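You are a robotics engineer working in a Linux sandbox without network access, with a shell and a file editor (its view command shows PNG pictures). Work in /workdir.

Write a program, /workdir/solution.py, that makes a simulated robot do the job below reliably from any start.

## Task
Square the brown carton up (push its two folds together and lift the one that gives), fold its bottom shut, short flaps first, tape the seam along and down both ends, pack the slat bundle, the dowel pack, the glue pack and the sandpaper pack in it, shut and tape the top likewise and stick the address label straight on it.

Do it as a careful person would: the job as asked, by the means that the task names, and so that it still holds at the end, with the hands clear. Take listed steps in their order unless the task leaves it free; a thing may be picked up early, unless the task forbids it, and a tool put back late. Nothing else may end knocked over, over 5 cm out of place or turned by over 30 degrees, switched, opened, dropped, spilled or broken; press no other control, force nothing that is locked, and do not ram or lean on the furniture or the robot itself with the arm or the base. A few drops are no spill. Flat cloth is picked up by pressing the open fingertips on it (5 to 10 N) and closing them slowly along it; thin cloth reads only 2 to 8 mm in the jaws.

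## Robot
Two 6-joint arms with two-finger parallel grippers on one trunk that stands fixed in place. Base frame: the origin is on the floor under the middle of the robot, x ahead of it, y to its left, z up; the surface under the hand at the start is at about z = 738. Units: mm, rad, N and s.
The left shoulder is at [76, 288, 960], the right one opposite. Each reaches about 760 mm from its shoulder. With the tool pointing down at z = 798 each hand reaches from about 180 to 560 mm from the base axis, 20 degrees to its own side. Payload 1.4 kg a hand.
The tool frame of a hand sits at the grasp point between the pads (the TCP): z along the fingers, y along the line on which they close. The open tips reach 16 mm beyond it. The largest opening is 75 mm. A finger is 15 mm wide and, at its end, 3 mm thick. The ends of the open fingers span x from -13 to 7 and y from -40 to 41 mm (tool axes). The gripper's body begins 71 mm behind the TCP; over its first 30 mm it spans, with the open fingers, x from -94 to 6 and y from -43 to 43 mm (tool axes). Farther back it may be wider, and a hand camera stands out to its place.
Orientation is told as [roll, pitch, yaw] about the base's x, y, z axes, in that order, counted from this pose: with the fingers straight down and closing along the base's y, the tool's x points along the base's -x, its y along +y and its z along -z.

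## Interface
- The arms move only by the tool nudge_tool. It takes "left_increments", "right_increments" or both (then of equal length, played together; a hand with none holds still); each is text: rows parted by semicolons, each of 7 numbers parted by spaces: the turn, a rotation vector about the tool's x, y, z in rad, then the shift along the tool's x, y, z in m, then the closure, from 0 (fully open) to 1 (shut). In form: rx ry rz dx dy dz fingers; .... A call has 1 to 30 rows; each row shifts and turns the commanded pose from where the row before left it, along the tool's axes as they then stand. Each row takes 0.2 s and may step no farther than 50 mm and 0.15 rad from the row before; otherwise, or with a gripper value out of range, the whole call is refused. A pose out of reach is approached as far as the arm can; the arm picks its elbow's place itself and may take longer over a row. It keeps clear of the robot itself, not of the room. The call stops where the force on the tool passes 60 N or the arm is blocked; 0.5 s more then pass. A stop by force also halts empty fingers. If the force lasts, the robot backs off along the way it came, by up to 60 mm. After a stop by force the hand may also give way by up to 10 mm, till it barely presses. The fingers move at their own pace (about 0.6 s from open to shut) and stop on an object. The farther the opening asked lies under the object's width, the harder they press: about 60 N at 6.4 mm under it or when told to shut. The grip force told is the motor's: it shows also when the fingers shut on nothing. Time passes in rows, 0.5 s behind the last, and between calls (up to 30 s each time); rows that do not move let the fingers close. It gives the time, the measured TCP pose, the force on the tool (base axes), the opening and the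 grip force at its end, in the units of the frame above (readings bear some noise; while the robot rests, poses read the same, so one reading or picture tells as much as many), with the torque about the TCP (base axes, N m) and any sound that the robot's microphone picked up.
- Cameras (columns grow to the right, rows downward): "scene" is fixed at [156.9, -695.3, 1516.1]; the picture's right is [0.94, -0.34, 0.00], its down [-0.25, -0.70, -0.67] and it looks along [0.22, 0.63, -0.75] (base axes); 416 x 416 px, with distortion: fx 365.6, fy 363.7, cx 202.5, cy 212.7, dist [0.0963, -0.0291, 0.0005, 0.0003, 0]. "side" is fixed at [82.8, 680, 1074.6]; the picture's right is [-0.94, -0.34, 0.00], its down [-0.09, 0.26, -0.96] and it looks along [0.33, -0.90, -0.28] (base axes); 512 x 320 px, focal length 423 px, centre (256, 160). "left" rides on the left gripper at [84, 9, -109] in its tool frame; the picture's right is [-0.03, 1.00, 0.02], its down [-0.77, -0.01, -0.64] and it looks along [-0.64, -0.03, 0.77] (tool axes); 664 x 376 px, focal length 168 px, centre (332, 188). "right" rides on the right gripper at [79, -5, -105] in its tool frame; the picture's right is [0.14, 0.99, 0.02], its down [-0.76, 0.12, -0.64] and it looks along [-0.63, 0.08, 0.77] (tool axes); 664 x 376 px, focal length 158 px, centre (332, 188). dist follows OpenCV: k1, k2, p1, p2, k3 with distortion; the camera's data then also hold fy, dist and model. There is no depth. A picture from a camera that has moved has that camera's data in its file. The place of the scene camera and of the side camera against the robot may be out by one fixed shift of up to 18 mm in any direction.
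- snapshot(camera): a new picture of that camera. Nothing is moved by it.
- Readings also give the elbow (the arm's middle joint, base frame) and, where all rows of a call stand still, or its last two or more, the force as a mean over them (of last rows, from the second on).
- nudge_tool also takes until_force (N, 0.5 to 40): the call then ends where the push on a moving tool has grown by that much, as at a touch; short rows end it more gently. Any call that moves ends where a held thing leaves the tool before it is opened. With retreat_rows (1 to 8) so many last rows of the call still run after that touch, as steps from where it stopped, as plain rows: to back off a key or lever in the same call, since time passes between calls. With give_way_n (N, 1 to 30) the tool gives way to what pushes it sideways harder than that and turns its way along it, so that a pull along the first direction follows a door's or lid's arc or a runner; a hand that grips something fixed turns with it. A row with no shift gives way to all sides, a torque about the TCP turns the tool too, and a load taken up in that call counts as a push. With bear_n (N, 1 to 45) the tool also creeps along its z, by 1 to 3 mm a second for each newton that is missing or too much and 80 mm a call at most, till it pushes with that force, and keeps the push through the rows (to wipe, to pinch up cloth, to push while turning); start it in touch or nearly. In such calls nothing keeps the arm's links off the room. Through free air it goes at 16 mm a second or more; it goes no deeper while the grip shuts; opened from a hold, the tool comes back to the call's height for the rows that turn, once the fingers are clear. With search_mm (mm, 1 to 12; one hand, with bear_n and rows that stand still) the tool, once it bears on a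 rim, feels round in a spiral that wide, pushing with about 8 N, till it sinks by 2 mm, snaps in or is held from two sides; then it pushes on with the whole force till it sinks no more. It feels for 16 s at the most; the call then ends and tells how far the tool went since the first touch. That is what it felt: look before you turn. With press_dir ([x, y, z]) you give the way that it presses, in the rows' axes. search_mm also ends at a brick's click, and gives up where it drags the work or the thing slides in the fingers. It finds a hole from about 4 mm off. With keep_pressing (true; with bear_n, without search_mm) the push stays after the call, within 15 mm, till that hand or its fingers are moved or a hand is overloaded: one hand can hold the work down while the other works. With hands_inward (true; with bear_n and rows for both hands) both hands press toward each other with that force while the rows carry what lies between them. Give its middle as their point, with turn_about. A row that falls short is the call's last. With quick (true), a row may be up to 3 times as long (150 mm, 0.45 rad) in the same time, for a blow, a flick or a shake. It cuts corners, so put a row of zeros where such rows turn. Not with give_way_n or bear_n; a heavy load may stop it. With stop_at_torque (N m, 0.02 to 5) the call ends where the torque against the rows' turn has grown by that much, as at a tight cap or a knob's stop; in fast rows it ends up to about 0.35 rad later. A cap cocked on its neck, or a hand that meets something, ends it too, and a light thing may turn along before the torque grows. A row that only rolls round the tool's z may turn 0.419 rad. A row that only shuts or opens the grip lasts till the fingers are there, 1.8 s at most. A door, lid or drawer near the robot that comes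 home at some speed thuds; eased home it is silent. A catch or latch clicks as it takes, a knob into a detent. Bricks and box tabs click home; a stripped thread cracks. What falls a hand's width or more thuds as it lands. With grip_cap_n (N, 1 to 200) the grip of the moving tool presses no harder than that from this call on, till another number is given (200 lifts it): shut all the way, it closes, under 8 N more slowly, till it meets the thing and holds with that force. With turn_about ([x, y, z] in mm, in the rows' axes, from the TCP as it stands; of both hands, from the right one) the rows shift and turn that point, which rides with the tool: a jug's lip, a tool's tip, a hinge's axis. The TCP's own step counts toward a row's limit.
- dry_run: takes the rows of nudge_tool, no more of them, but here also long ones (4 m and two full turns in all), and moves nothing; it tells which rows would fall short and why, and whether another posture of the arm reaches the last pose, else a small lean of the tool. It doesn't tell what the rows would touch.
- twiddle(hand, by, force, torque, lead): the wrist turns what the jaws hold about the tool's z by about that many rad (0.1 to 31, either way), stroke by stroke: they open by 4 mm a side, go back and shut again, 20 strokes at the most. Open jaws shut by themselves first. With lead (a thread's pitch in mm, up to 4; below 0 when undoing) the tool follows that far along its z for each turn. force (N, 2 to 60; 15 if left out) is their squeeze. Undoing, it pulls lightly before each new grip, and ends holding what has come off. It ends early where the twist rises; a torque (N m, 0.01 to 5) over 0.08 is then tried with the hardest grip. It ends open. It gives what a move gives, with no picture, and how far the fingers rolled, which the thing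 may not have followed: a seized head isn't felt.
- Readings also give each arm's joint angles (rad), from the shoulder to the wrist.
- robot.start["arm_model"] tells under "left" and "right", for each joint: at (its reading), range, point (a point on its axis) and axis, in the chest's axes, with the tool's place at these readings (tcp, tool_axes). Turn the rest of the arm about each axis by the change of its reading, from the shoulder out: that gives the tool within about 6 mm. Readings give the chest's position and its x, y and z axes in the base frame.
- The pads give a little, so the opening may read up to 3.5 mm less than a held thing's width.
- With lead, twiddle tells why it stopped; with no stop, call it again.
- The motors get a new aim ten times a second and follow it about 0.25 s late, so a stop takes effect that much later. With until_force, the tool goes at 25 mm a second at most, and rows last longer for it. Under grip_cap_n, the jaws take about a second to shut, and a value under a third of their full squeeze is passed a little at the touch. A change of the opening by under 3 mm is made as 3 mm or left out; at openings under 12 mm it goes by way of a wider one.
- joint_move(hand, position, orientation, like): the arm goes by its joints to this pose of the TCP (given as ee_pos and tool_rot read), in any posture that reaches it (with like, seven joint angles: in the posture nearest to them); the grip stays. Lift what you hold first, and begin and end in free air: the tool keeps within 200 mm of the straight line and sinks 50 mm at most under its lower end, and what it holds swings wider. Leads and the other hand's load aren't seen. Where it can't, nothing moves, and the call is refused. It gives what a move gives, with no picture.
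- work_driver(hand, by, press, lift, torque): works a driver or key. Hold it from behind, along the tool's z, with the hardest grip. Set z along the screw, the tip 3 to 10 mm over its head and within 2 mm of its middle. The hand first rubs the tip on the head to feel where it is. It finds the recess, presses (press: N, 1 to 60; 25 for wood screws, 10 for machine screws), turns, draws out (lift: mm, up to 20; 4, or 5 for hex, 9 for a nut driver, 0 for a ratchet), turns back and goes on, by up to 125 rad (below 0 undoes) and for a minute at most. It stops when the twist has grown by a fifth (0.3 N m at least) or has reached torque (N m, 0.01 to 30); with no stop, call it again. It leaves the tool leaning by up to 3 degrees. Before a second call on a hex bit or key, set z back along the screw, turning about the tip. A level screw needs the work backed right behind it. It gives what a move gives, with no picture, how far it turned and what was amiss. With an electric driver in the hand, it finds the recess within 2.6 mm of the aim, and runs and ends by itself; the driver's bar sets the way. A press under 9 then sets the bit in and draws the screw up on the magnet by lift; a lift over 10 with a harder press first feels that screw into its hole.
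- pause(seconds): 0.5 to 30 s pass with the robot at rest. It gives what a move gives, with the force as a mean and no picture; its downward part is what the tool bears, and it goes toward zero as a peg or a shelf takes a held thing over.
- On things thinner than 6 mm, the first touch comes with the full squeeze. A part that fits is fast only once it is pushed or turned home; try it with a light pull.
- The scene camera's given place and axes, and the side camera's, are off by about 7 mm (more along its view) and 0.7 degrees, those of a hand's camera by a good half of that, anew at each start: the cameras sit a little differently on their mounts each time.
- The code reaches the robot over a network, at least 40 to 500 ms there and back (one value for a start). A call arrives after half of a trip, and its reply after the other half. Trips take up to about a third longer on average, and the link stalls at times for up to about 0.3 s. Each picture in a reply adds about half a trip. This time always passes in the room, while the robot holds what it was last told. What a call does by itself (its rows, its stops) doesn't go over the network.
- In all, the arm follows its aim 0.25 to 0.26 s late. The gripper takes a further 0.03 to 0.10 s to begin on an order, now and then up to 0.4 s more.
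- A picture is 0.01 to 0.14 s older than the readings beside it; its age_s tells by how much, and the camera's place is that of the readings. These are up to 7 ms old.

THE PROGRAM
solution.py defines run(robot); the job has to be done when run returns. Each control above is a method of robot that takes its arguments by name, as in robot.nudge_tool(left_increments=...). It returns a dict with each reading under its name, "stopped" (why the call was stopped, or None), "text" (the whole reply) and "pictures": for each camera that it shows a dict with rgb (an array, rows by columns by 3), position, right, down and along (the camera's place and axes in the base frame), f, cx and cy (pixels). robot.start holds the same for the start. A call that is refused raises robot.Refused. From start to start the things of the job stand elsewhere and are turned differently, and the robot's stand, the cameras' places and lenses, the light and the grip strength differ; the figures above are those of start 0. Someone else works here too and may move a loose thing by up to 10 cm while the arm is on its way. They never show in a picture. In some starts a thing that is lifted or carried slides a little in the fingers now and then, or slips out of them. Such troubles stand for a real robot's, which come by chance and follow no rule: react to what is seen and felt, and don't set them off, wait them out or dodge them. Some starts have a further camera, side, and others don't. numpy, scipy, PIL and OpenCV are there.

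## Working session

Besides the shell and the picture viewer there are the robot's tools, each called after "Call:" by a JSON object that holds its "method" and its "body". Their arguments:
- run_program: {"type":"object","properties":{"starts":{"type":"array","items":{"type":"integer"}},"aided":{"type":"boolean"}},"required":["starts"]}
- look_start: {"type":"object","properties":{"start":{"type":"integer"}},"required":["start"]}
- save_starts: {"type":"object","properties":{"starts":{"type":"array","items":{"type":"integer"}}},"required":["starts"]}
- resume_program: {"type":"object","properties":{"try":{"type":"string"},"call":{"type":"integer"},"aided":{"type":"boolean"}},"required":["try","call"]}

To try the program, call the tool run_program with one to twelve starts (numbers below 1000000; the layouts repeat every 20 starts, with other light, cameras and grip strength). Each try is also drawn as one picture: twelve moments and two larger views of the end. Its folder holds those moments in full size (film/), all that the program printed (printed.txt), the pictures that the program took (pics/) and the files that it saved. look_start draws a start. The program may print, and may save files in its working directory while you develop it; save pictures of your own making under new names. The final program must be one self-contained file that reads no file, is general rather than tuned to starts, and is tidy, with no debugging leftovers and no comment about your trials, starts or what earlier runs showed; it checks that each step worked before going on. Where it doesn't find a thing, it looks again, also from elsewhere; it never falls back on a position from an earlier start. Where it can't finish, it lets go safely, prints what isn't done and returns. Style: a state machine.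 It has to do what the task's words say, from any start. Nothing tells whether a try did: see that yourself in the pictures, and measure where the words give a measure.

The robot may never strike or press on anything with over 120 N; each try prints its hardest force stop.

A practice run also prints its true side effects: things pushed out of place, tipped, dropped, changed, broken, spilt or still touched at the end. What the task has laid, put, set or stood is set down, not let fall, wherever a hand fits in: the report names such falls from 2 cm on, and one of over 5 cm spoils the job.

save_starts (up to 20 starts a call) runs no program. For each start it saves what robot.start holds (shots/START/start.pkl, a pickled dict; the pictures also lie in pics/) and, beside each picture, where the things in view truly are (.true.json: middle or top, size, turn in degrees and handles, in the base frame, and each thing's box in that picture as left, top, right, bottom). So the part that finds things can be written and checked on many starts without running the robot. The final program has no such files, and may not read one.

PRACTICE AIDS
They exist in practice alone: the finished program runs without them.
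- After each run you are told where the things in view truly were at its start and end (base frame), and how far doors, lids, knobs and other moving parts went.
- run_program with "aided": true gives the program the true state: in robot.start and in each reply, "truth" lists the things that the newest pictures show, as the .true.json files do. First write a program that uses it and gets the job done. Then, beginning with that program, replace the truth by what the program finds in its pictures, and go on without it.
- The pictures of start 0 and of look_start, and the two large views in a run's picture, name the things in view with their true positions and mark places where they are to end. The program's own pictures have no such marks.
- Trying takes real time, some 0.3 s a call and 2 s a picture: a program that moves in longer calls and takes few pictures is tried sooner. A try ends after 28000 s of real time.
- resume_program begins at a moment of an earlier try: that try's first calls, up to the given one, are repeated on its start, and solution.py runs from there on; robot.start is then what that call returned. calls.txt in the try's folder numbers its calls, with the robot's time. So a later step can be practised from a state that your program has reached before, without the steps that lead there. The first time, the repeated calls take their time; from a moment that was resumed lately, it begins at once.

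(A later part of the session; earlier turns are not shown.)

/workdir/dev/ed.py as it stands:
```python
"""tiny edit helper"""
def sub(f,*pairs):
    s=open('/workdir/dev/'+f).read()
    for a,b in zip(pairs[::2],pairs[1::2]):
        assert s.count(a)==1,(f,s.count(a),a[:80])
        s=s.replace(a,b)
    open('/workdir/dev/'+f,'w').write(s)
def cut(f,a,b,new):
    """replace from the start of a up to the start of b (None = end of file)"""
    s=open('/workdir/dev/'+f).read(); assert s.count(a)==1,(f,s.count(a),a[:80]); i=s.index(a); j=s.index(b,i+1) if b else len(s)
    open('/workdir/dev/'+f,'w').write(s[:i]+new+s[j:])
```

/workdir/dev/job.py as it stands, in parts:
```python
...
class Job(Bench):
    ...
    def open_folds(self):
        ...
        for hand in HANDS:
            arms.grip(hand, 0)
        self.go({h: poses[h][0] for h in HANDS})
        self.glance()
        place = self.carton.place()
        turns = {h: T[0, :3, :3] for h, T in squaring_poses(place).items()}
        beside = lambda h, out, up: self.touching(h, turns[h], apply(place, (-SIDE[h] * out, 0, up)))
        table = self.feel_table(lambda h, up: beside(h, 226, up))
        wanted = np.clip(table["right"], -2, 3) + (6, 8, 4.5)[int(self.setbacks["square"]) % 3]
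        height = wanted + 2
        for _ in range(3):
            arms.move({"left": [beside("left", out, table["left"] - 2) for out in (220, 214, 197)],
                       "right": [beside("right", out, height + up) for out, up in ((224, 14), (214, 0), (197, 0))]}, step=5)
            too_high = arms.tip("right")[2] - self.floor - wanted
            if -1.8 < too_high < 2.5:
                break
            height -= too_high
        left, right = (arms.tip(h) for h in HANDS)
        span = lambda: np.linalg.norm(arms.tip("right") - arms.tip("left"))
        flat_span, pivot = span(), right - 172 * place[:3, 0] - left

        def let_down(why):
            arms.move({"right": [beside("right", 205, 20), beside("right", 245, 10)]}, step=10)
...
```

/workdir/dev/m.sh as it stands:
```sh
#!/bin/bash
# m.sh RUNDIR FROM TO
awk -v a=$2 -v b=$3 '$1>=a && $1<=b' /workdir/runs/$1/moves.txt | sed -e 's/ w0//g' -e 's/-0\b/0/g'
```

```bash
cd /workdir/dev; python3 - <<'E'
from ed import *
sub('job.py','''(6, 8, 4.5)[int(self.setbacks["square"]) % 3]
        height = wanted + 2
        for _ in range(3):''','''(5, 4.2, 6)[int(self.setbacks["square"]) % 3]
        height = wanted + 1
        for _ in range(4):''','if -1.8 < too_high < 2.5:','if abs(too_high) < 1.4:')
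E
cat bench.py
```

```text
# ---------------------------------------------------------------- what is known of the bench, and skills for working at it
HOME = vec(-0.3, 0.0, 1.5, 1.2, 1.7, -0.2)
ASIDE = vec(-0.9, 0.0, 1.6, 1.2, 2.2, -0.2)
SURVEY = [HOME, (0.1, 0.5, 1.9, 1.3, 0.9, 1.1), (-0.5, 0.2, 2.2, 0.3, 1.1, 1.9), (0.1, 0.2, 2.3, -0.2, 1.3, 1.9),
          (0.5, 0.5, 1.4, 1.4, 2.1, 1.1), (-0.7, -0.1, 1.7, 1.3, 1.8, -0.4), (0.3, 0.6, 1.7, 1.1, 2.5, -1.6),
          (0.0, 0.2, 2.3, 1.0, 2.4, -1.8), (0.7, 0.1, 2.2, 1.4, 1.6, -1.8)]
HEADINGS = {"tape gun": range(-90, 91, 10), "flat carton": range(-132, -47, 6), "label": range(-40, 41, 10),
            "leaflet": range(-21, 22, 3)}
GUN_BALLS = vec((-140, -17, 0, 18), (-110, -17, 0, 18), (-80, -17, 0, 18), (140, -49, 14, 15), (140, -49, -14, 15),
                (128, -20, 16, 10), (128, -20, -16, 10), (100, -25, -12, 17),
                *[(35 + 30 * math.cos(a), 9 + 30 * math.sin(a), 0, 29) for a in np.radians(range(0, 360, 60))])
GUN_WEIGHT, GUN_CENTRE = 4.5, vec(15, -5, 0)
GRAIN_DEPTH = 1.0                       # mm by which the table's grain seems to lie under its top
NEAR = 18.0                             # mm by which a thing may be off its expected place without a new plan


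def balls_in_hand(thing, grip):
    """Balls that cover a held thing, in tool axes."""
    if thing.name == "tape gun":
        balls = GUN_BALLS
    else:
        (length, width), radius = thing.half[:2] - thing.half[2], thing.half[2]
        balls = vec(*[(x, y, 0, radius) for x in np.linspace(-length, length, 5) for y in (-width, width)])
    return np.column_stack([apply(inverse(grip), balls[:, :3]), balls[:, 3]])


def pack_grips(pack):
    """Tool poses in a pack's axes that take it by its width, and how much each is liked."""
    grips, liking = [], []
    alongs = (0, -20, 20, -38, 38) if pack.half[0] > 80 else (0,)
    for along, pitch, roll, flip in itertools.product(alongs, (0, -15, 15, 30, 42, -30), (0, -12, 12), (0, 1)):
        R = placed(along, 0, 0, math.pi * flip) @ about(0, rad(roll)) @ about(1, -rad(pitch)) @ frame((0, 0, 0), DOWN)
        lowest = apply(R, [(x, y, 16) for x in (-13, 7) for y in (-35, 35)])[:, 2].min()
        grips.append(shifted(R, -2 * R[:3, 0] * EX + EZ * (max(5 - pack.half[2], pack.half[2] - 24) - lowest)))
        liking.append(-abs(pitch) / 8 - abs(roll) - abs(along) / 8)
    return np.array(grips), np.array(liking)


def pinches(half_width, depth):
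    """Tool poses that pinch a sheet near its edge (x is the sheet's normal, z points over the edge)."""
    grips = []
    for slant, along, flip in itertools.product(np.radians(range(-90, 91, 15)), np.linspace(-half_width, half_width, 7), (1, -1)):
        fingers = vec(0, -math.sin(slant), -math.cos(slant))
        grip = frame((0, along, depth), aim(fingers, flip * np.cross(EX, fingers)))
        body = np.column_stack([apply(grip, HAND_BALLS[:, :3]), HAND_BALLS[:, 3]])
        if gap_to_box(body, frame((0, 0, depth - 100)), vec(0, half_width + 15, 114)).min() > 3:
            grips.append(grip)
    return np.array(grips)


def above(hand, T, rise):
    """Tool poses over these. High up, the arm gets there only with the fingers leaning outward."""
    foot = placed(*np.moveaxis(T[..., :3, 3], -1, 0), np.arctan2(T[..., 1, 3] - 300 * SIDE[hand], T[..., 0, 3] - 60))
    along_jaws = rise * EZ - min(rise, 115) * T[..., 2:3, 1] * T[..., :3, 1]
    return shifted(foot @ about(1, -rad(max(rise - 115, 0) / 6)) @ inverse(foot) @ T, along_jaws)


def drawn_back(T, distance=55):
    return T @ placed(0, 0, -distance)


class Bench:
    def __init__(self, robot):
        self.arms = Arms(robot)
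        self.table, self.floor = None, 740.0
        self.things, self.packed, self.lost = {}, [], []
        self.carton = self.last_seen = None
        self.clarity = 0.55             # how well the carton has fitted its pictures of late
        self.doubts = []                # where a thing and the hand were when a quick look missed it
        self.held = {}                  # hand: the thing and the tool's pose in its axes

    # ------------------------------------------------------------ room to move
    def around(self, *without):
        """Boxes for the table, the walls behind and beside it, and the things on it but the carton."""
        skipped = [*without, *self.packed, *(thing for thing, _ in self.held.values())]
        boxes = [(self.table, TABLE_HALF * (3, 3, 1)), (self.table @ frame(TABLE_HALF * (2, 0, 0)), TABLE_HALF * (1, 3, 20)),
                 (self.table @ frame(TABLE_HALF * (0, -2.05, 0)), TABLE_HALF * (3, 1, 20))]
        return boxes + [box for thing in self.things.values() if thing not in skipped for box in thing.boxes()]

    def scene(self, *without):
        return self.around(*without) + self.carton.boxes()

    def on_table(self, points, margin=0.0):
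        return covered(points, [(self.table, TABLE_HALF)], -margin)

    def plan(self, options, scenes, purpose):
        """The way for each hand that works. A hand that doesn't is taken out of the other's way."""
        score, ways = choose(options, scenes)
        if score < ENOUGH:
            raise Trouble(f"there is no room to {purpose}")
        for hand, way in ways.items():
            if OTHER[hand] not in ways:
                q = np.vstack([self.arms.joints(hand), joints_for(hand, options[hand].poses[way])[0]])
                self.make_way(OTHER[hand], arm_balls(hand, np.linspace(q[:-1], q[1:], 3).reshape(-1, 6), 40).reshape(1, -1, 4),
                              scenes[len(scenes) // 2] + scenes[-1])
        return ways

    def handiest(self, options, scenes):
        return max(options, key=lambda h: rate(h, options[h], scenes).max())

    def make_way(self, hand, balls, boxes):
        own = self.arms.balls(hand)
        if (gap_between(own, balls)[0] < 70 or gap_to_boxes(own, boxes)[0] < 30) and not len(self.arms.carried[hand]):
            self.take_view(hand, self.carton.pose()[:3, 3], avoid=balls, boxes=boxes)

    def go(self, goals):
        """Takes the hands to free poses, one after the other."""
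        arms = self.arms
        room = {h: arm_balls(h, joints_for(h, T)[0], arms.width(h), arms.carried[h]) for h, T in goals.items()}
        gap = lambda h: gap_between(room[h], arms.balls(OTHER[h]))[0]
        order = sorted(goals, key=gap, reverse=True)
        if gap(order[0]) < 15 or not arms.route(order[0], goals[order[0]], self.scene()):
            arms.travel(OTHER[order[0]], tool_pose(OTHER[order[0]], ASIDE), self.scene())
        for hand in order:
            arms.travel(hand, goals[hand], self.scene())

    def back_off(self, hand):
        """Draws a hand away from whatever it is close to."""
        T = self.arms.pose(hand)
        ways = np.array([unit(d) for d in itertools.product((-1, 0, 1), (-1, 0, 1), (0, 1, 3)) if any(d)] + [-T[:3, 2]])
        poses = shifted(T, ways[:, None] * vec(20, 40, 60)[:, None])
        q, margin = joints_for(hand, poses)
        balls = arm_balls(hand, q.reshape(-1, 6), self.arms.width(hand), self.arms.carried[hand])
        gaps = np.min([gap_to_self(hand, balls), gap_between(balls, self.arms.balls(OTHER[hand])),
                       gap_to_boxes(balls, self.scene())], 0).reshape(-1, 3)
        merit = np.minimum(gaps, 30).sum(1) - 15 * ways @ T[:3, 2] + 2000 * np.minimum(margin.min(1) - 0.04, 0)
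        self.arms.move({hand: [T, poses[merit.argmax(), -1]]}, step=15)

    # ------------------------------------------------------------ looking
    def take_stock(self, views):
        """Learns the arms' errors, the table and where everything lies from views of the whole table."""
        errors, height, _ = calibrate(views, self.arms.errors, self.floor, [match_marks], (20, 20, 8, 8, 3, 3, 1.5, 1.5, 1, 1))
        errors, height, _ = calibrate(views, errors, height, [match_grain], (6, 3, 2, 1, 1, 1))
        flat = self.find_all(views, find_table(views, height), ["tape gun", "flat carton"])["flat carton"]
        for tolerances in ((4, 2, 1, 1), (1, 0.5, 0.5, 0.5)):
            errors, height, share = calibrate(views, errors, height, [match_marks, match_grain], tolerances, flat.boxes())
        if share < 0.4:
            raise Trouble("the views of the table don't agree")
        height += GRAIN_DEPTH
        self.table, self.floor = find_table(views, height), height
        self.things = self.find_all(views, self.table, KINDS)
        self.arms.errors = errors
        self.arms.aimed = {h: self.arms.pose(h) for h in HANDS}
        self.carton = self.last_seen = Carton(0, 0, height, 0, SQUARE, rad(88)).moved(self.things.pop("flat carton").pose)

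    @staticmethod
    def find_all(views, table, names):
        """Finds the things one by one; of the packs, which are much alike, always the clearest first."""
        found, (ahead, aside, _) = {}, apply(inverse(table), MAP).transpose(2, 0, 1)
        while len(found) < len(names):
            waiting = [Thing(name) for name in names if name not in found]
            sightings = [(thing, thing.search(views, table, [box for other in found.values() for box in other.boxes()],
                                              {"leaflet": ahead > 0, "label": aside < 150}.get(thing.name, True),
                                              yaw_of(table) + np.radians(HEADINGS.get(thing.name, range(0, 180, 12)))))
                         for thing in (waiting if waiting[0].name in PACKS else waiting[:1])]
            thing, sighting = max(sightings, key=lambda s: s[1][2])
            thing.pose, thing.half, thing.clarity = sighting
            if thing.clarity < 0.1:
                raise Trouble(f"the {thing.name} isn't found")
            found[thing.name] = thing
        return found

    def take_view(self, hand, target, distances=(290, 400), avoid=None, boxes=(), unlike=(), facing=EZ):
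        """Takes a hand to where its camera sees the target's face, from another side than the cameras at unlike."""
        poses = viewpoints(target, distances)
        scores, q = rate(hand, Options(poses[:, None], self.arms.width(hand), touching=0), [self.around()]), joints_for(hand, poses)[0]
        poses, q = poses[scores >= 20], q[scores >= 20]
        if not len(q):
            raise Trouble(f"the {hand} camera can't get a view")
        balls, sights = arm_balls(hand, q, self.arms.width(hand)), (poses @ CAMERA)[:, :3, 3] - target
        others = [self.arms.balls(OTHER[hand])] + ([] if avoid is None else [avoid])
        gap = np.min([gap_between(balls, b) - 35 for b in others] + [gap_to_boxes(balls, [*self.scene(), *boxes])], 0)
        merit = np.minimum(gap, 40) - 2 * np.abs(q - self.arms.joints(hand)).max(1) + np.minimum(SIDE[hand] * poses[:, 1, 3] - 100, 0) / 12
        sights /= np.linalg.norm(sights, axis=1, keepdims=True)
        merit += 80 * np.minimum(sights @ facing, 0.5)
        for eye in unlike:
            merit -= 20 * np.maximum(sights @ unit(eye - target), 0.3)
        self.arms.travel(hand, poses[merit.argmax()] if gap[merit.argmax()] > 5 else tool_pose(hand, ASIDE), self.scene())

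    def views_of(self, target, hands, distances=(290, 400), views=()):
        """These views and one more from each of the hands, each from another side."""
        views = list(views)
        for hand in hands:
            if not len(self.arms.carried[hand]):
                self.take_view(hand, target, distances, unlike=[view.pose[:3, 3] for view in views])
                views.append(self.arms.look(hand))
        return views

    def see_carton(self, views, reach=10, tries=0, least=0.45):
        guesses = [self.carton]
        if reach > 100:
            guesses += [self.carton._replace(pitch=pitch, yaw=self.carton.yaw + rad(turned), shear=0.0)
                        for pitch, turned in ((0.0, 0), (0.0, 90), (SQUARE, 0), (SQUARE, 180))]
        fits = [guess.fit(views, reach, tries) for guess in guesses]
        if tries and apart(self.last_seen.pose(), self.carton.pose()) > NEAR:
            fits.append(self.last_seen.fit(views, reach, tries // 2))
        carton, fit = max(fits, key=lambda found: found[1] + 0.04 * (found is fits[0]))
        NOTE.append("q%.2f" % fit)
        if fit < least * self.clarity:
            return False
        self.carton = self.last_seen = carton
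        self.clarity = np.clip(0.7 * self.clarity + 0.3 * fit, 0.4, 0.7)
        return True

    def inspect(self):
        """Looks the carton over from two sides, and from more, and farther afield, if that leaves doubt."""
        views = []
        for distances, *search in (((290, 400), 30, 8, 0.65), ((330, 460), 80, 30, 0.6), ((380, 520), 130, 25, 0.5)):
            views = self.views_of(self.carton.pose()[:3, 3], HANDS, distances, views)
            if self.see_carton(views, *search):
                return
        raise Trouble("the carton isn't found")

    def is_new_doubt(self, pose):
        """Notes that a quick look has missed a thing at this pose. If it did so before and the thing was there, the view is to blame."""
        case = np.r_[pose[:3, 3], min((self.arms.tip(h) for h in HANDS), key=lambda tip: np.linalg.norm(tip - pose[:3, 3]))]
        self.doubts.append(case)
        return all(np.abs(case - other).max() > 10 for other in self.doubts[:-1])

    def glance(self):
        """Looks at the carton from where the hands are, just before they touch it."""
        before = self.carton
        if not self.see_carton([self.arms.look(h) for h in HANDS]) or apart(before.pose(), self.carton.pose()) > NEAR:
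            if self.is_new_doubt(before.pose()):
                raise Moved("the carton has moved")
            self.carton = before

    def see_thing(self, thing, views, reach):
        """Takes the thing to be where it seems to be, within so many mm of its last place, and tells whether that is sure."""
        others = [box for other in self.things.values() if other is not thing for box in other.boxes()] + [self.footprint(self.carton)]
        yaws = yaw_of(thing.pose) + np.radians({"tape gun": range(-180, 180, 10), "label": range(-50, 51, 10)}.get(thing.name, range(-84, 85, 12)))
        found = [thing.fit(views, self.floor, *thing.pose[:2, 3], yaw_of(thing.pose), side_of(thing.pose))]
        if found[0][2] < 0.7 * thing.clarity:
            found.append(thing.search(views, self.table, others, np.linalg.norm(MAP[..., :2] - thing.pose[:2, 3], axis=-1) < reach, yaws))
        pose, half, fit = max(found, key=lambda f: f[2])
        NOTE.append("fit %.2f/%.2f" % (fit, thing.clarity))
        if fit > 0.33 * thing.clarity:
            thing.pose, thing.half = pose, half
        return fit > (0.4 if side_of(thing.pose) == 2 else 0.55) * thing.clarity

    def examine(self, thing):
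        """Finds a thing again from close by, or else from farther off."""
        hand, views = "left" if thing.pose[1, 3] > 0 else "right", []
        for distances, reach in (((200, 330), 160), ((280, 430), 280), ((350, 520), 700), ((230, 380), 160)):
            views = self.views_of(thing.pose[:3, 3], [hand] * 2, distances, views[-2:])
            if self.see_thing(thing, views[-2:], reach):
                return
        raise Trouble(f"the {thing.name} isn't found")

    def check_on(self, thing, hand):
        """Looks at a thing from over it, just before the hand touches it."""
        before = thing.pose
        if not self.see_thing(thing, [self.arms.look(hand)], 130) or apart(before, thing.pose) > NEAR:
            thing.pose = before
            if self.is_new_doubt(before):
                self.examine(thing)
                raise Moved(f"the {thing.name} has moved")

    @staticmethod
    def footprint(carton, margin=0.0):
        lying = carton.pitch > 1
        return carton.place(), vec(124 + 87 * abs(math.sin(carton.shear)), 136 if lying else 89, 0) + margin

    # ------------------------------------------------------------ pushing with the fingertips
    def plan_touch(self, points, scenes, purpose, turns=None):
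        """How to turn the shut hands so that their fingertips can go through these points."""
        turns = turns or {h: TURNS for h in points}
        ways = self.plan({h: Options(tips_at(points[h], turns[h])) for h in points}, scenes, purpose)
        for hand in points:
            self.arms.grip(hand, 0)
        return {h: turns[h][way] for h, way in ways.items()}

    @staticmethod
    def touching(hand, R, point, force=(0, 0, 0), tip=TIP):
        return leaning(hand, frame(point - R @ tip, R), force, tip)

    @staticmethod
    def shove_options(start, goal, contacts, steepness):
        """For fingertips that push a thing along; a contact is a point of its side and the way out from there."""
        stages = [(start, 22, 50), (start, 18, 0), (blend(start, goal, 0.5), 8, 0), (goal, 8, 0), (goal, 22, 50)]
        options = {}
        for h, (point, out) in contacts.items():
            turns = TURNS[(TURNS[:, 2, 2] < -steepness) & ((TURNS[:, :, 2] @ stages[2][0][:3, :3] @ out < 0.45) | (len(contacts) == 1))]
            options[h] = Options(tips_at([apply(T, point + gap * out + up * EZ) for T, gap, up in stages], turns), liking=-10 * turns[:, 2, 2])
        return options, [stage[0] for stage in stages]

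    def feel_table(self, poses):
        """Lowers the fingertips to the table; poses gives each hand's pose at a height. Tells the heights at which they touch."""
        heights = {h: -9.0 for h in HANDS}
        for _ in range(2):
            self.arms.move({h: poses(h, heights[h] - 2) for h in HANDS}, step=10, rows=2)
            heights = {h: self.arms.tip(h)[2] - self.floor for h in HANDS}
        if max(heights.values()) > 12:
            raise Trouble("the fingers have come down on something")
        return heights

    def shove(self, start, goal, contacts, steepness, clamp, scene_at, check):
        """Pushes a thing along with fingertips. With a clamping force they go right down to the table."""
        options, stages = self.shove_options(start, goal, contacts, steepness)
        ways = self.plan(options, [scene_at(T) for T in stages], "push it along")

        def pose(hand, T, gap, up=0.0, force=0.0):
            point, out = contacts[hand]
            tip = apply(T, point + gap * out + (up + table[hand]) * EZ)
            return self.touching(hand, options[hand].poses[ways[hand], 0, :3, :3], tip, -force * T[:3, :3] @ out)

        table = {h: 0.0 for h in HANDS}
        for hand in contacts:
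            self.arms.grip(hand, 0)
        self.go({h: pose(h, start, 22, 50) for h in contacts})
        start = check()
        self.arms.move({h: pose(h, start, 18, 25) for h in contacts}, step=10)
        if clamp:
            table = self.feel_table(lambda h, up: pose(h, start, 18, up))
        way = [blend(start, goal, s) for s in np.linspace(0, 1 + 8 / apart(start, goal), 12)]
        for steps in ([(start, 18), (start, 3), *[(T, 3, 0, clamp) for T in way]], [(goal, 3), (goal, 18), (goal, 22, 50)]):
            self.arms.move({h: [pose(h, *step) for step in steps] for h in contacts}, step=10)

    def slide_carton(self, goal):
        """Slides the lying carton between two fingertips at its folds, or turns or pushes the shut one by its walls."""
        carton, start = self.carton, self.carton.place()
        if carton.pitch:
            fold = 204 if carton.shear > 1 else 124
            choices = [{h: (vec(-SIDE[h] * fold, ahead, 0.5), -SIDE[h] * EX) for h in HANDS} for ahead in (0, 35, -35, 70, -70, 100, 115)]
        else:
            shift, turned, height = (inverse(start) @ goal)[:3, 3], wrap(yaw_of(goal) - carton.yaw), top_of(carton)[2, 3] - self.floor - 25
            walls = [(vec(-80 * np.sign(turned), 89, 0), EY), (vec(124, 55 * np.sign(turned), 0), EX)]
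            if np.abs(shift).max() > 150 * abs(turned):
                out = np.eye(3)[np.abs(shift).argmax()]
                walls, goal, height = [(out * (124, 89, 0), out)], start @ frame(out * shift), min(height, 110)
            choices = [{h: (s * SIDE[h] * point + height * EZ, s * SIDE[h] * out) for h in HANDS} for s in (1, -1) for point, out in walls]
        scene_at = lambda T: self.around() + carton.moved(T).boxes()

        def rating(place, contacts):
            options, stages = self.shove_options(start, place, contacts, 0.7)
            return min(choose(options, [scene_at(T) for T in stages])[0], 20)

        def check():
            self.glance()
            return self.carton.place()

        tries = []
        for place in (goal, blend(start, goal, 0.6), shifted(start, (goal - start)[:3, 3] * 0.4), blend(start, goal, 0.3)):
            tries += [(rating(place, contacts), place, contacts) for contacts in choices]
            score, place, contacts = max(tries, key=lambda t: t[0])
            if score >= 12:
                break
        self.shove(start, place, contacts, 0.7, 4.0 if carton.pitch else 0.0, scene_at, check)
        self.carton = self.carton.moved(place)
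        self.inspect()

    # ------------------------------------------------------------ picking up and putting down
    def carry_options(self, thing, grips, liking, goals, rise):
        """For each hand, every grip with every goal: over the thing, at it, over the goal and at that."""
        last = (goals[:, None] @ grips).reshape(-1, 4, 4)
        first, liking = np.tile(thing.pose @ grips, (len(goals), 1, 1)), np.broadcast_to(liking, (len(goals), len(grips))).ravel()
        return {h: Options(np.stack([above(h, first, 55), first, above(h, last, rise), last], 1), self.jaws_for(thing) - 8, liking=liking)
                for h in HANDS}

    @staticmethod
    def width_of(thing):
        return 2 * (GUN_HANDLE[1] if thing.name == "tape gun" else thing.half)[1]

    def jaws_for(self, thing):
        return WIDEST if side_of(thing.pose) % 2 else min(self.width_of(thing) + 26, WIDEST)

    def holds(self, hand):
        thing = self.held[hand][0]
        return -10 < self.arms.width(hand) - self.width_of(thing) < (42 if side_of(thing.pose) % 2 else 10)

    def pick(self, thing, hand, grip, rise):
        arms, firmly = self.arms, thing.name == "tape gun"
        arms.grip(hand, self.jaws_for(thing))
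        self.go({hand: above(hand, thing.pose @ grip, 55)})
        self.check_on(thing, hand)
        thing.home = thing.pose if thing.home is None else thing.home
        arms.move({hand: [above(hand, thing.pose @ grip, up) for up in (45, 0)]}, step=12)
        arms.grip(hand, 0, 200 if firmly else 22)
        grip = inverse(thing.pose) @ blend(thing.pose @ grip, arms.pose(hand), 0.5)
        self.held[hand], arms.carried[hand] = (thing, grip), balls_in_hand(thing, grip)
        if firmly:
            arms.weight[hand] = GUN_WEIGHT, apply(inverse(grip), GUN_CENTRE)
        if self.holds(hand):
            arms.move({hand: above(hand, thing.pose @ grip, rise)}, step=12)
        if not self.holds(hand):
            raise Trouble(f"the {thing.name} isn't in the hand")

    def put_down(self, hand, goal, rise=55):
        """Lowers the held thing, which hangs over its goal, and lets go of it."""
        arms, (thing, grip) = self.arms, self.held[hand]
        if self.holds(hand):
            arms.move({hand: [above(hand, goal @ grip, up) for up in (min(rise, 115), 10, -3)]}, step=15, rows=3)
        if not self.holds(hand):
            raise Trouble(f"the {thing.name} has slipped out")
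        arms.weight[hand] = 0.0, TIP
        arms.move({hand: shifted(goal @ grip, -3 * EZ)}, rows=3)
        arms.grip(hand, min(arms.width(hand) + (14 if thing.name in PACKS else 30), WIDEST))
        self.forget_load(hand)
        thing.pose = goal
        arms.move({hand: [above(hand, goal @ grip, up) for up in (np.clip(rise, 55, 115), max(rise, 55))]}, step=20)

    def forget_load(self, hand):
        del self.held[hand]
        self.arms.carried[hand], self.arms.weight[hand] = NO_BALLS, (0.0, TIP)

    def is_free(self, thing, poses, zones=(), margin=22.0):
        """Whether the thing would lie on the table at these poses, off all other things and out of the zones."""
        boxes = thing.boxes(np.eye(4))
        spread = np.stack(np.meshgrid(np.linspace(-1, 1, 5), (-1, 1), 0), -1).reshape(-1, 3)
        rim = np.vstack([apply(part, spread * half) for part, half in boxes])
        points = rim @ poses[..., :3, :3].swapaxes(-1, -2) + poses[..., None, :3, 3]
        others = [box for other in self.things.values() if other is not thing for box in other.boxes()] + [self.footprint(self.carton)]
        borne = self.on_table(points[..., len(spread) * (len(boxes) > 1):, :], margin)
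        return borne.all(-1) & ~(covered(points, others, margin) | covered(points, zones)).any(-1)
```

```bash
cd /workdir/dev; grep -B7 -A12 "TROUBLE.*sandpaper pack isn" ../runs/073_start110/out.txt | cut -c1-170; echo; grep -B8 -A8 "TROUBLE 105" ../runs/073_start118/out.txt | cut -c1-170; echo; sed -n '/== lay_label/,$p' ../runs/073_start119/out.txt | cut -c1-170
```

```text
== pack call 531 t 1177 cpu 123
   531 plan pack the slat bundle 45 l az80 tilt30 cam[-2 -9 -5]
   535 see slat  1 True (336 485 y-100) d2 err [0 6 -0] fit 0.51/0.70
   541 glance C(372 -13 y-67 p0 s-3|1 -4 0 0) q0.76
== pack call 546 t 1216 cpu 124
   546 plan pack the sandpaper pack 34 l az-62 tilt19 cam[2 9 -3]
   549 see sandp 1 True (582 312 y-101) d10 err [-0 1 -1] fit 0.85/0.96
TROUBLE 551 pack the sandpaper pack isn't in the hand 34 pick
     peek 552 axis 180 C(367 -16 y-69 p0 s-2|1 -4 0 0)  [586 301 24] [261 -224 164]
== recover call 552 t 1230 cpu 125
   558 inspect C(368 -17 y-69 p0 s-3|2 -4 -1 0) q0.76
   562 see sandp 2 True (615 305 y-101) d33 err [-0 0 0] fit 0.86/0.96
== pack call 562 t 1250 cpu 127
   562 plan pack the sandpaper pack 34 l az-63 tilt19 cam[2 9 -3]
   566 see sandp 1 True (615 308 y-101) d3 err [0 3 0] fit 0.86/0.96
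   572 glance C(368 -19 y-69 p0 s-4|2 -3 2 -1) q0.66
== pack call 577 t 1284 cpu 128
   577 plan pack the glue pack 41 l az-5 tilt15 cam[-10 1 -3]
   580 see glue  1 True (446 397 y-5) d1 err [0 2 -1] fit 0.82/0.93
   >> 584 heard: thud stopped in row 8 (left hand): the held thing left the tool; the commanded pose is now the measured one

== clear_space call 84 t 171 cpu 60
   84 plan move the dowel pack 52 l az18 tilt30 cam[-8 -3 -5]
   87 see dowel 1 True (585 214 y19) d5 err [-3 3 -0] fit 0.82/0.90
   >> 90 stopped in row 5 (left hand): the held thing left the tool; the commanded pose is now the measured one
TROUBLE 90 clear_space the move ended early: stopped in row 5 (left hand): the held thing left the tool; the commanded pose is now the measured one 52 <genexpr>>shift_pac
     peek 91 axis 90 C(366 5 y-91 p90 s88|-0 0 -1 0)  [595 220 63] [378 -161 136]
== recover call 91 t 184 cpu 60
   100 inspect C(366 3 y-92 p90 s87|0 -1 -1 -0) q0.64
TROUBLE 105 recover the left arm met something on its way 52 examine>views_of>take_view>travel
     peek 106 axis 90 C(366 6 y-91 p90 s88|-0 0 -1 -0)  [609 262 88] [418 -199 111]
== recover call 106 t 204 cpu 61
   113 inspect C(364 5 y-92 p90 s87|0 -0 -1 -0) q0.72
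   119 see dowel 2 True (575 219 y19) d10 err [-3 2 -1] fit 0.77/0.90
== clear_space call 119 t 222 cpu 62
   119 plan move the dowel pack 62 l az19 tilt15 cam[-9 -3 -3]
   123 see dowel 1 True (567 227 y20) d14 err [-11 10 0] fit 0.76/0.90
   133 see dowel 1 True (557 264 y80) d4 err [-10 9 -0] fit 0.77/0.90

== lay_label call 883 t 2050 cpu 166
     peek 885 axis 180 C(373 -8 y-125 p0 s-0|90 90 90 90)  [307 99 164] [428 -25 239] {'centre': [443.0, 10.0, 943.0], 'yaw': -33.0, 'tilt': 45, 'foot_top_z': [901.0, 985
   887 inspect C(373 -8 y-125 p0 s1|90 90 90 90) q0.50
   label (5 0 y7) q0.40 true (6 4 y3) tilt 8
   label (1 -2 y1) q0.51 true (2 1 y-3) tilt 8
== press_label call 895 t 2070 cpu 167
   895 plan press the label 26 l az-36 tilt20 cam[-10 -2 -2] r az64 tilt58 cam[-9 4 0]
     peek 900 axis 180 C(373 -8 y-125 p0 s-0|90 90 90 90)  [422 -12 110] [368 -104 117] {'centre': [407.0, -33.0, 849.0], 'yaw': -40.0, 'tilt': 6, 'foot_top_z': [847.0, 8
== check_label call 906 t 2118 cpu 168
   910 check_label C(374 -8 y-125 p0 s-0|90 90 90 90) q0.78
   label (1 -0 y-5) q1.20 true (1 -0 y-5) tilt 0
   label (62 -20 y1) q0.12 true (1 84 y-5) tilt 0
== withdraw call 910 t 2124 cpu 170
DONE
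```

```bash
cd /workdir/dev; for d in ../runs/0[67]*; do if grep -q "== check_label" $d/out.txt 2>/dev/null; then echo -n "${d:8} "; sed -n '/== lay_label/,$p' $d/out.txt | grep -E "^ +label \(" | sed -E 's/^ +label //; s/true //; s/ tilt /t/' | awk '{q=$4; sub("q","",q); if (q>0.2) printf "%s | ", $0}'; echo; fi; done | cut -c1-200; ./m.sh 073_start118 88 106 | cut -c1-120
```

```text
060_start40 (17 -8 y-3) q0.60 (18 -8 y-3)t4 | (3 -4 y-0) q0.58 (3 -3 y-1)t3 | (-5 7 y-3) q1.22 (-7 6 y-2)t0 | (58 -14 y6) q0.37 (-7 90 y-2)t0 | 
060_start46 (7 -2 y0) q0.44 (7 -0 y-0)t1 | (-6 1 y-0) q1.05 (-4 -0 y0)t1 | 
060_start51 (4 -14 y-3) q0.47 (5 -14 y-3)t2 | (-0 -0 y-0) q0.45 (2 0 y-1)t3 | (-4 2 y-5) q0.97 (-2 0 y-5)t3 | 
064_start45 (11 -6 y-2) q0.58 (12 -6 y-4)t5 | (2 -1 y-0) q0.59 (3 -1 y-1)t4 | (-5 -0 y-5) q1.12 (-5 -2 y-5)t0 | 
070_start50 (3 5 y-2) q0.63 (6 -0 y1)t4 | (0 1 y-1) q0.59 (3 -3 y3)t5 | (-59 7 y0) q0.20 (-4 -86 y1)t0 | (-2 -4 y0) q1.13 (-4 -2 y1)t0 | 
070_start52 (12 -9 y1) q0.45 (13 -7 y-0)t1 | (3 -2 y0) q0.48 (4 -1 y-0)t2 | (-9 9 y0) q1.06 (-9 9 y-0)t0 | 
070_start63 (1 2 y1) q0.47 (3 4 y-0)t0 | (1 -0 y-0) q1.03 (2 -0 y-0)t0 | 
070_start73 (39 7 y11) q0.30 (6 1 y0)t0 | (19 -0 y-0) q0.39 (-26 1 y-9)t0 | (-49 0 y-4) q0.39 (-47 5 y-8)t0 | (9 6 y-3) q1.00 (8 6 y-4)t0 | 
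070_start77 (0 -1 y-2) q0.54 (2 -1 y-4)t6 | (-1 -2 y-1) q0.51 (2 -2 y-2)t6 | (1 2 y-2) q1.11 (1 2 y-2)t0 | 
070_start78 (5 8 y-1) q0.55 (7 6 y0)t1 | (-2 -1 y1) q0.43 (0 -2 y1)t0 | (-1 2 y-0) q0.96 (-1 1 y0)t0 | 
071_start80 (-2 6 y-0) q0.42 (-2 9 y-1)t7 | (4 -9 y-1) q1.05 (4 -10 y-1)t0 | 
071_start81 (-4 -1 y-1) q0.47 (-2 -2 y-2)t5 | (3 1 y-2) q1.12 (3 0 y-2)t0 | 
071_start82 (-0 -1 y1) q0.44 (2 -0 y4)t12 | (-60 20 y0) q0.29 (-1 -80 y-1)t0 | (-2 5 y-1) q1.10 (-1 4 y-1)t0 | 
071_start87 (13 -6 y-4) q0.51 (16 -7 y-5)t4 | (1 1 y-1) q0.48 (5 -0 y-1)t6 | (-3 -0 y-4) q1.15 (-3 -0 y-4)t0 | 
071_start89 (24 -2 y-1) q0.51 (24 -3 y-1)t0 | (37 -0 y8) q0.64 (2 -4 y-0)t0 | (1 1 y2) q0.60 (-35 -1 y-7)t0 | (-24 2 y-1) q0.96 (-25 3 y-1)t0 | 
071_start94 (-2 3 y3) q0.49 (3 3 y3)t8 | (-2 3 y-1) q0.49 (4 2 y-2)t1 | (-58 21 y-0) q0.21 (-3 -85 y-1)t0 | (-2 -1 y-1) q1.04 (-3 -1 y-1)t0 | 
073_start103 (7 -2 y-1) q0.57 (8 -3 y-2)t5 | (-6 3 y-2) q0.94 (-6 2 y-3)t0 | 
073_start104 (6 5 y-2) q0.42 (5 5 y-3)t4 | (2 0 y-0) q0.44 (-0 2 y-1)t5 | (3 -2 y-3) q1.12 (1 -4 y-3)t0 | 
073_start105 (5 -0 y-1) q0.42 (7 -1 y0)t2 | (-3 4 y2) q0.99 (-3 4 y2)t0 | 
073_start108 (-2 -2 y-2) q0.59 (0 -3 y-2)t5 | (-1 -2 y-0) q0.56 (-1 -3 y-1)t5 | (1 4 y-1) q1.08 (1 4 y-1)t0 | 
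073_start110 (3 -6 y-2) q0.57 (4 -8 y-3)t5 | (1 0 y-1) q0.53 (2 -1 y-1)t5 | (-1 1 y-1) q1.20 (-2 0 y-0)t0 | (-65 -9 y1) q0.21 (-2 84 y-0)t0 | 
073_start112 (2 -3 y3) q0.69 (2 -2 y0)t7 | (-3 0 y0) q0.75 (-1 0 y-3)t5 | (-5 1 y0) q1.19 (-4 -1 y-0)t0 | 
073_start113 (-4 -2 y-2) q0.21 (-1 -3 y-1)t0 | (-3 -2 y-1) q0.34 (-1 -3 y0)t0 | (4 4 y1) q0.99 (4 4 y0)t0 | 
073_start116 (4 1 y0) q0.46 (5 0 y0)t0 | (-3 3 y1) q1.03 (-4 3 y1)t0 | 
073_start117 (10 -7 y1) q0.42 (9 -5 y0)t3 | (2 -3 y-0) q0.42 (2 -2 y-1)t1 | (-7 6 y-0) q0.97 (-7 5 y0)t0 | 
073_start119 (5 0 y7) q0.40 (6 4 y3)t8 | (1 -2 y1) q0.51 (2 1 y-3)t8 | (1 -0 y-5) q1.20 (1 -0 y-5)t0 | 
88 l [597 219 20] e[0 1 6] F[0 -1 1] w75
89 l [598 218 18] e[1 0 4] F[-3 0 1] w48
90 l [595 220 63] e[0 0 0] F[-2 0 0] w21
92 l [595 219 63] e[0 -1 0] F[1 1 0] w2
93 l [595 220 63] e[0 0 0] F[0 0 0] w28
94 l [570 212 114] e[3 2 -1] F[3 -1 0] w28
95 r [375 -165 189] e[-2 2 -7] F[-2 0 0]
96 l [372 104 159] e[4 1 -1] F[0 0 0] w28
97 l [369 103 160] e[1 1 -1] F[1 -1 -1] w28
99 r [417 -199 111] e[-1 0 -3] F[-1 1 0]
101 l [506 167 143] e[-7 -1 4] F[-2 1 0] w28
102 l [510 168 141] e[-3 0 1] F[-2 2 0] w28
104 l [609 261 85] e[-18 0 -32] F[2 1 -1] w28
105 l [609 262 88] e[-18 1 -29] F[-2 0 0] w28
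```

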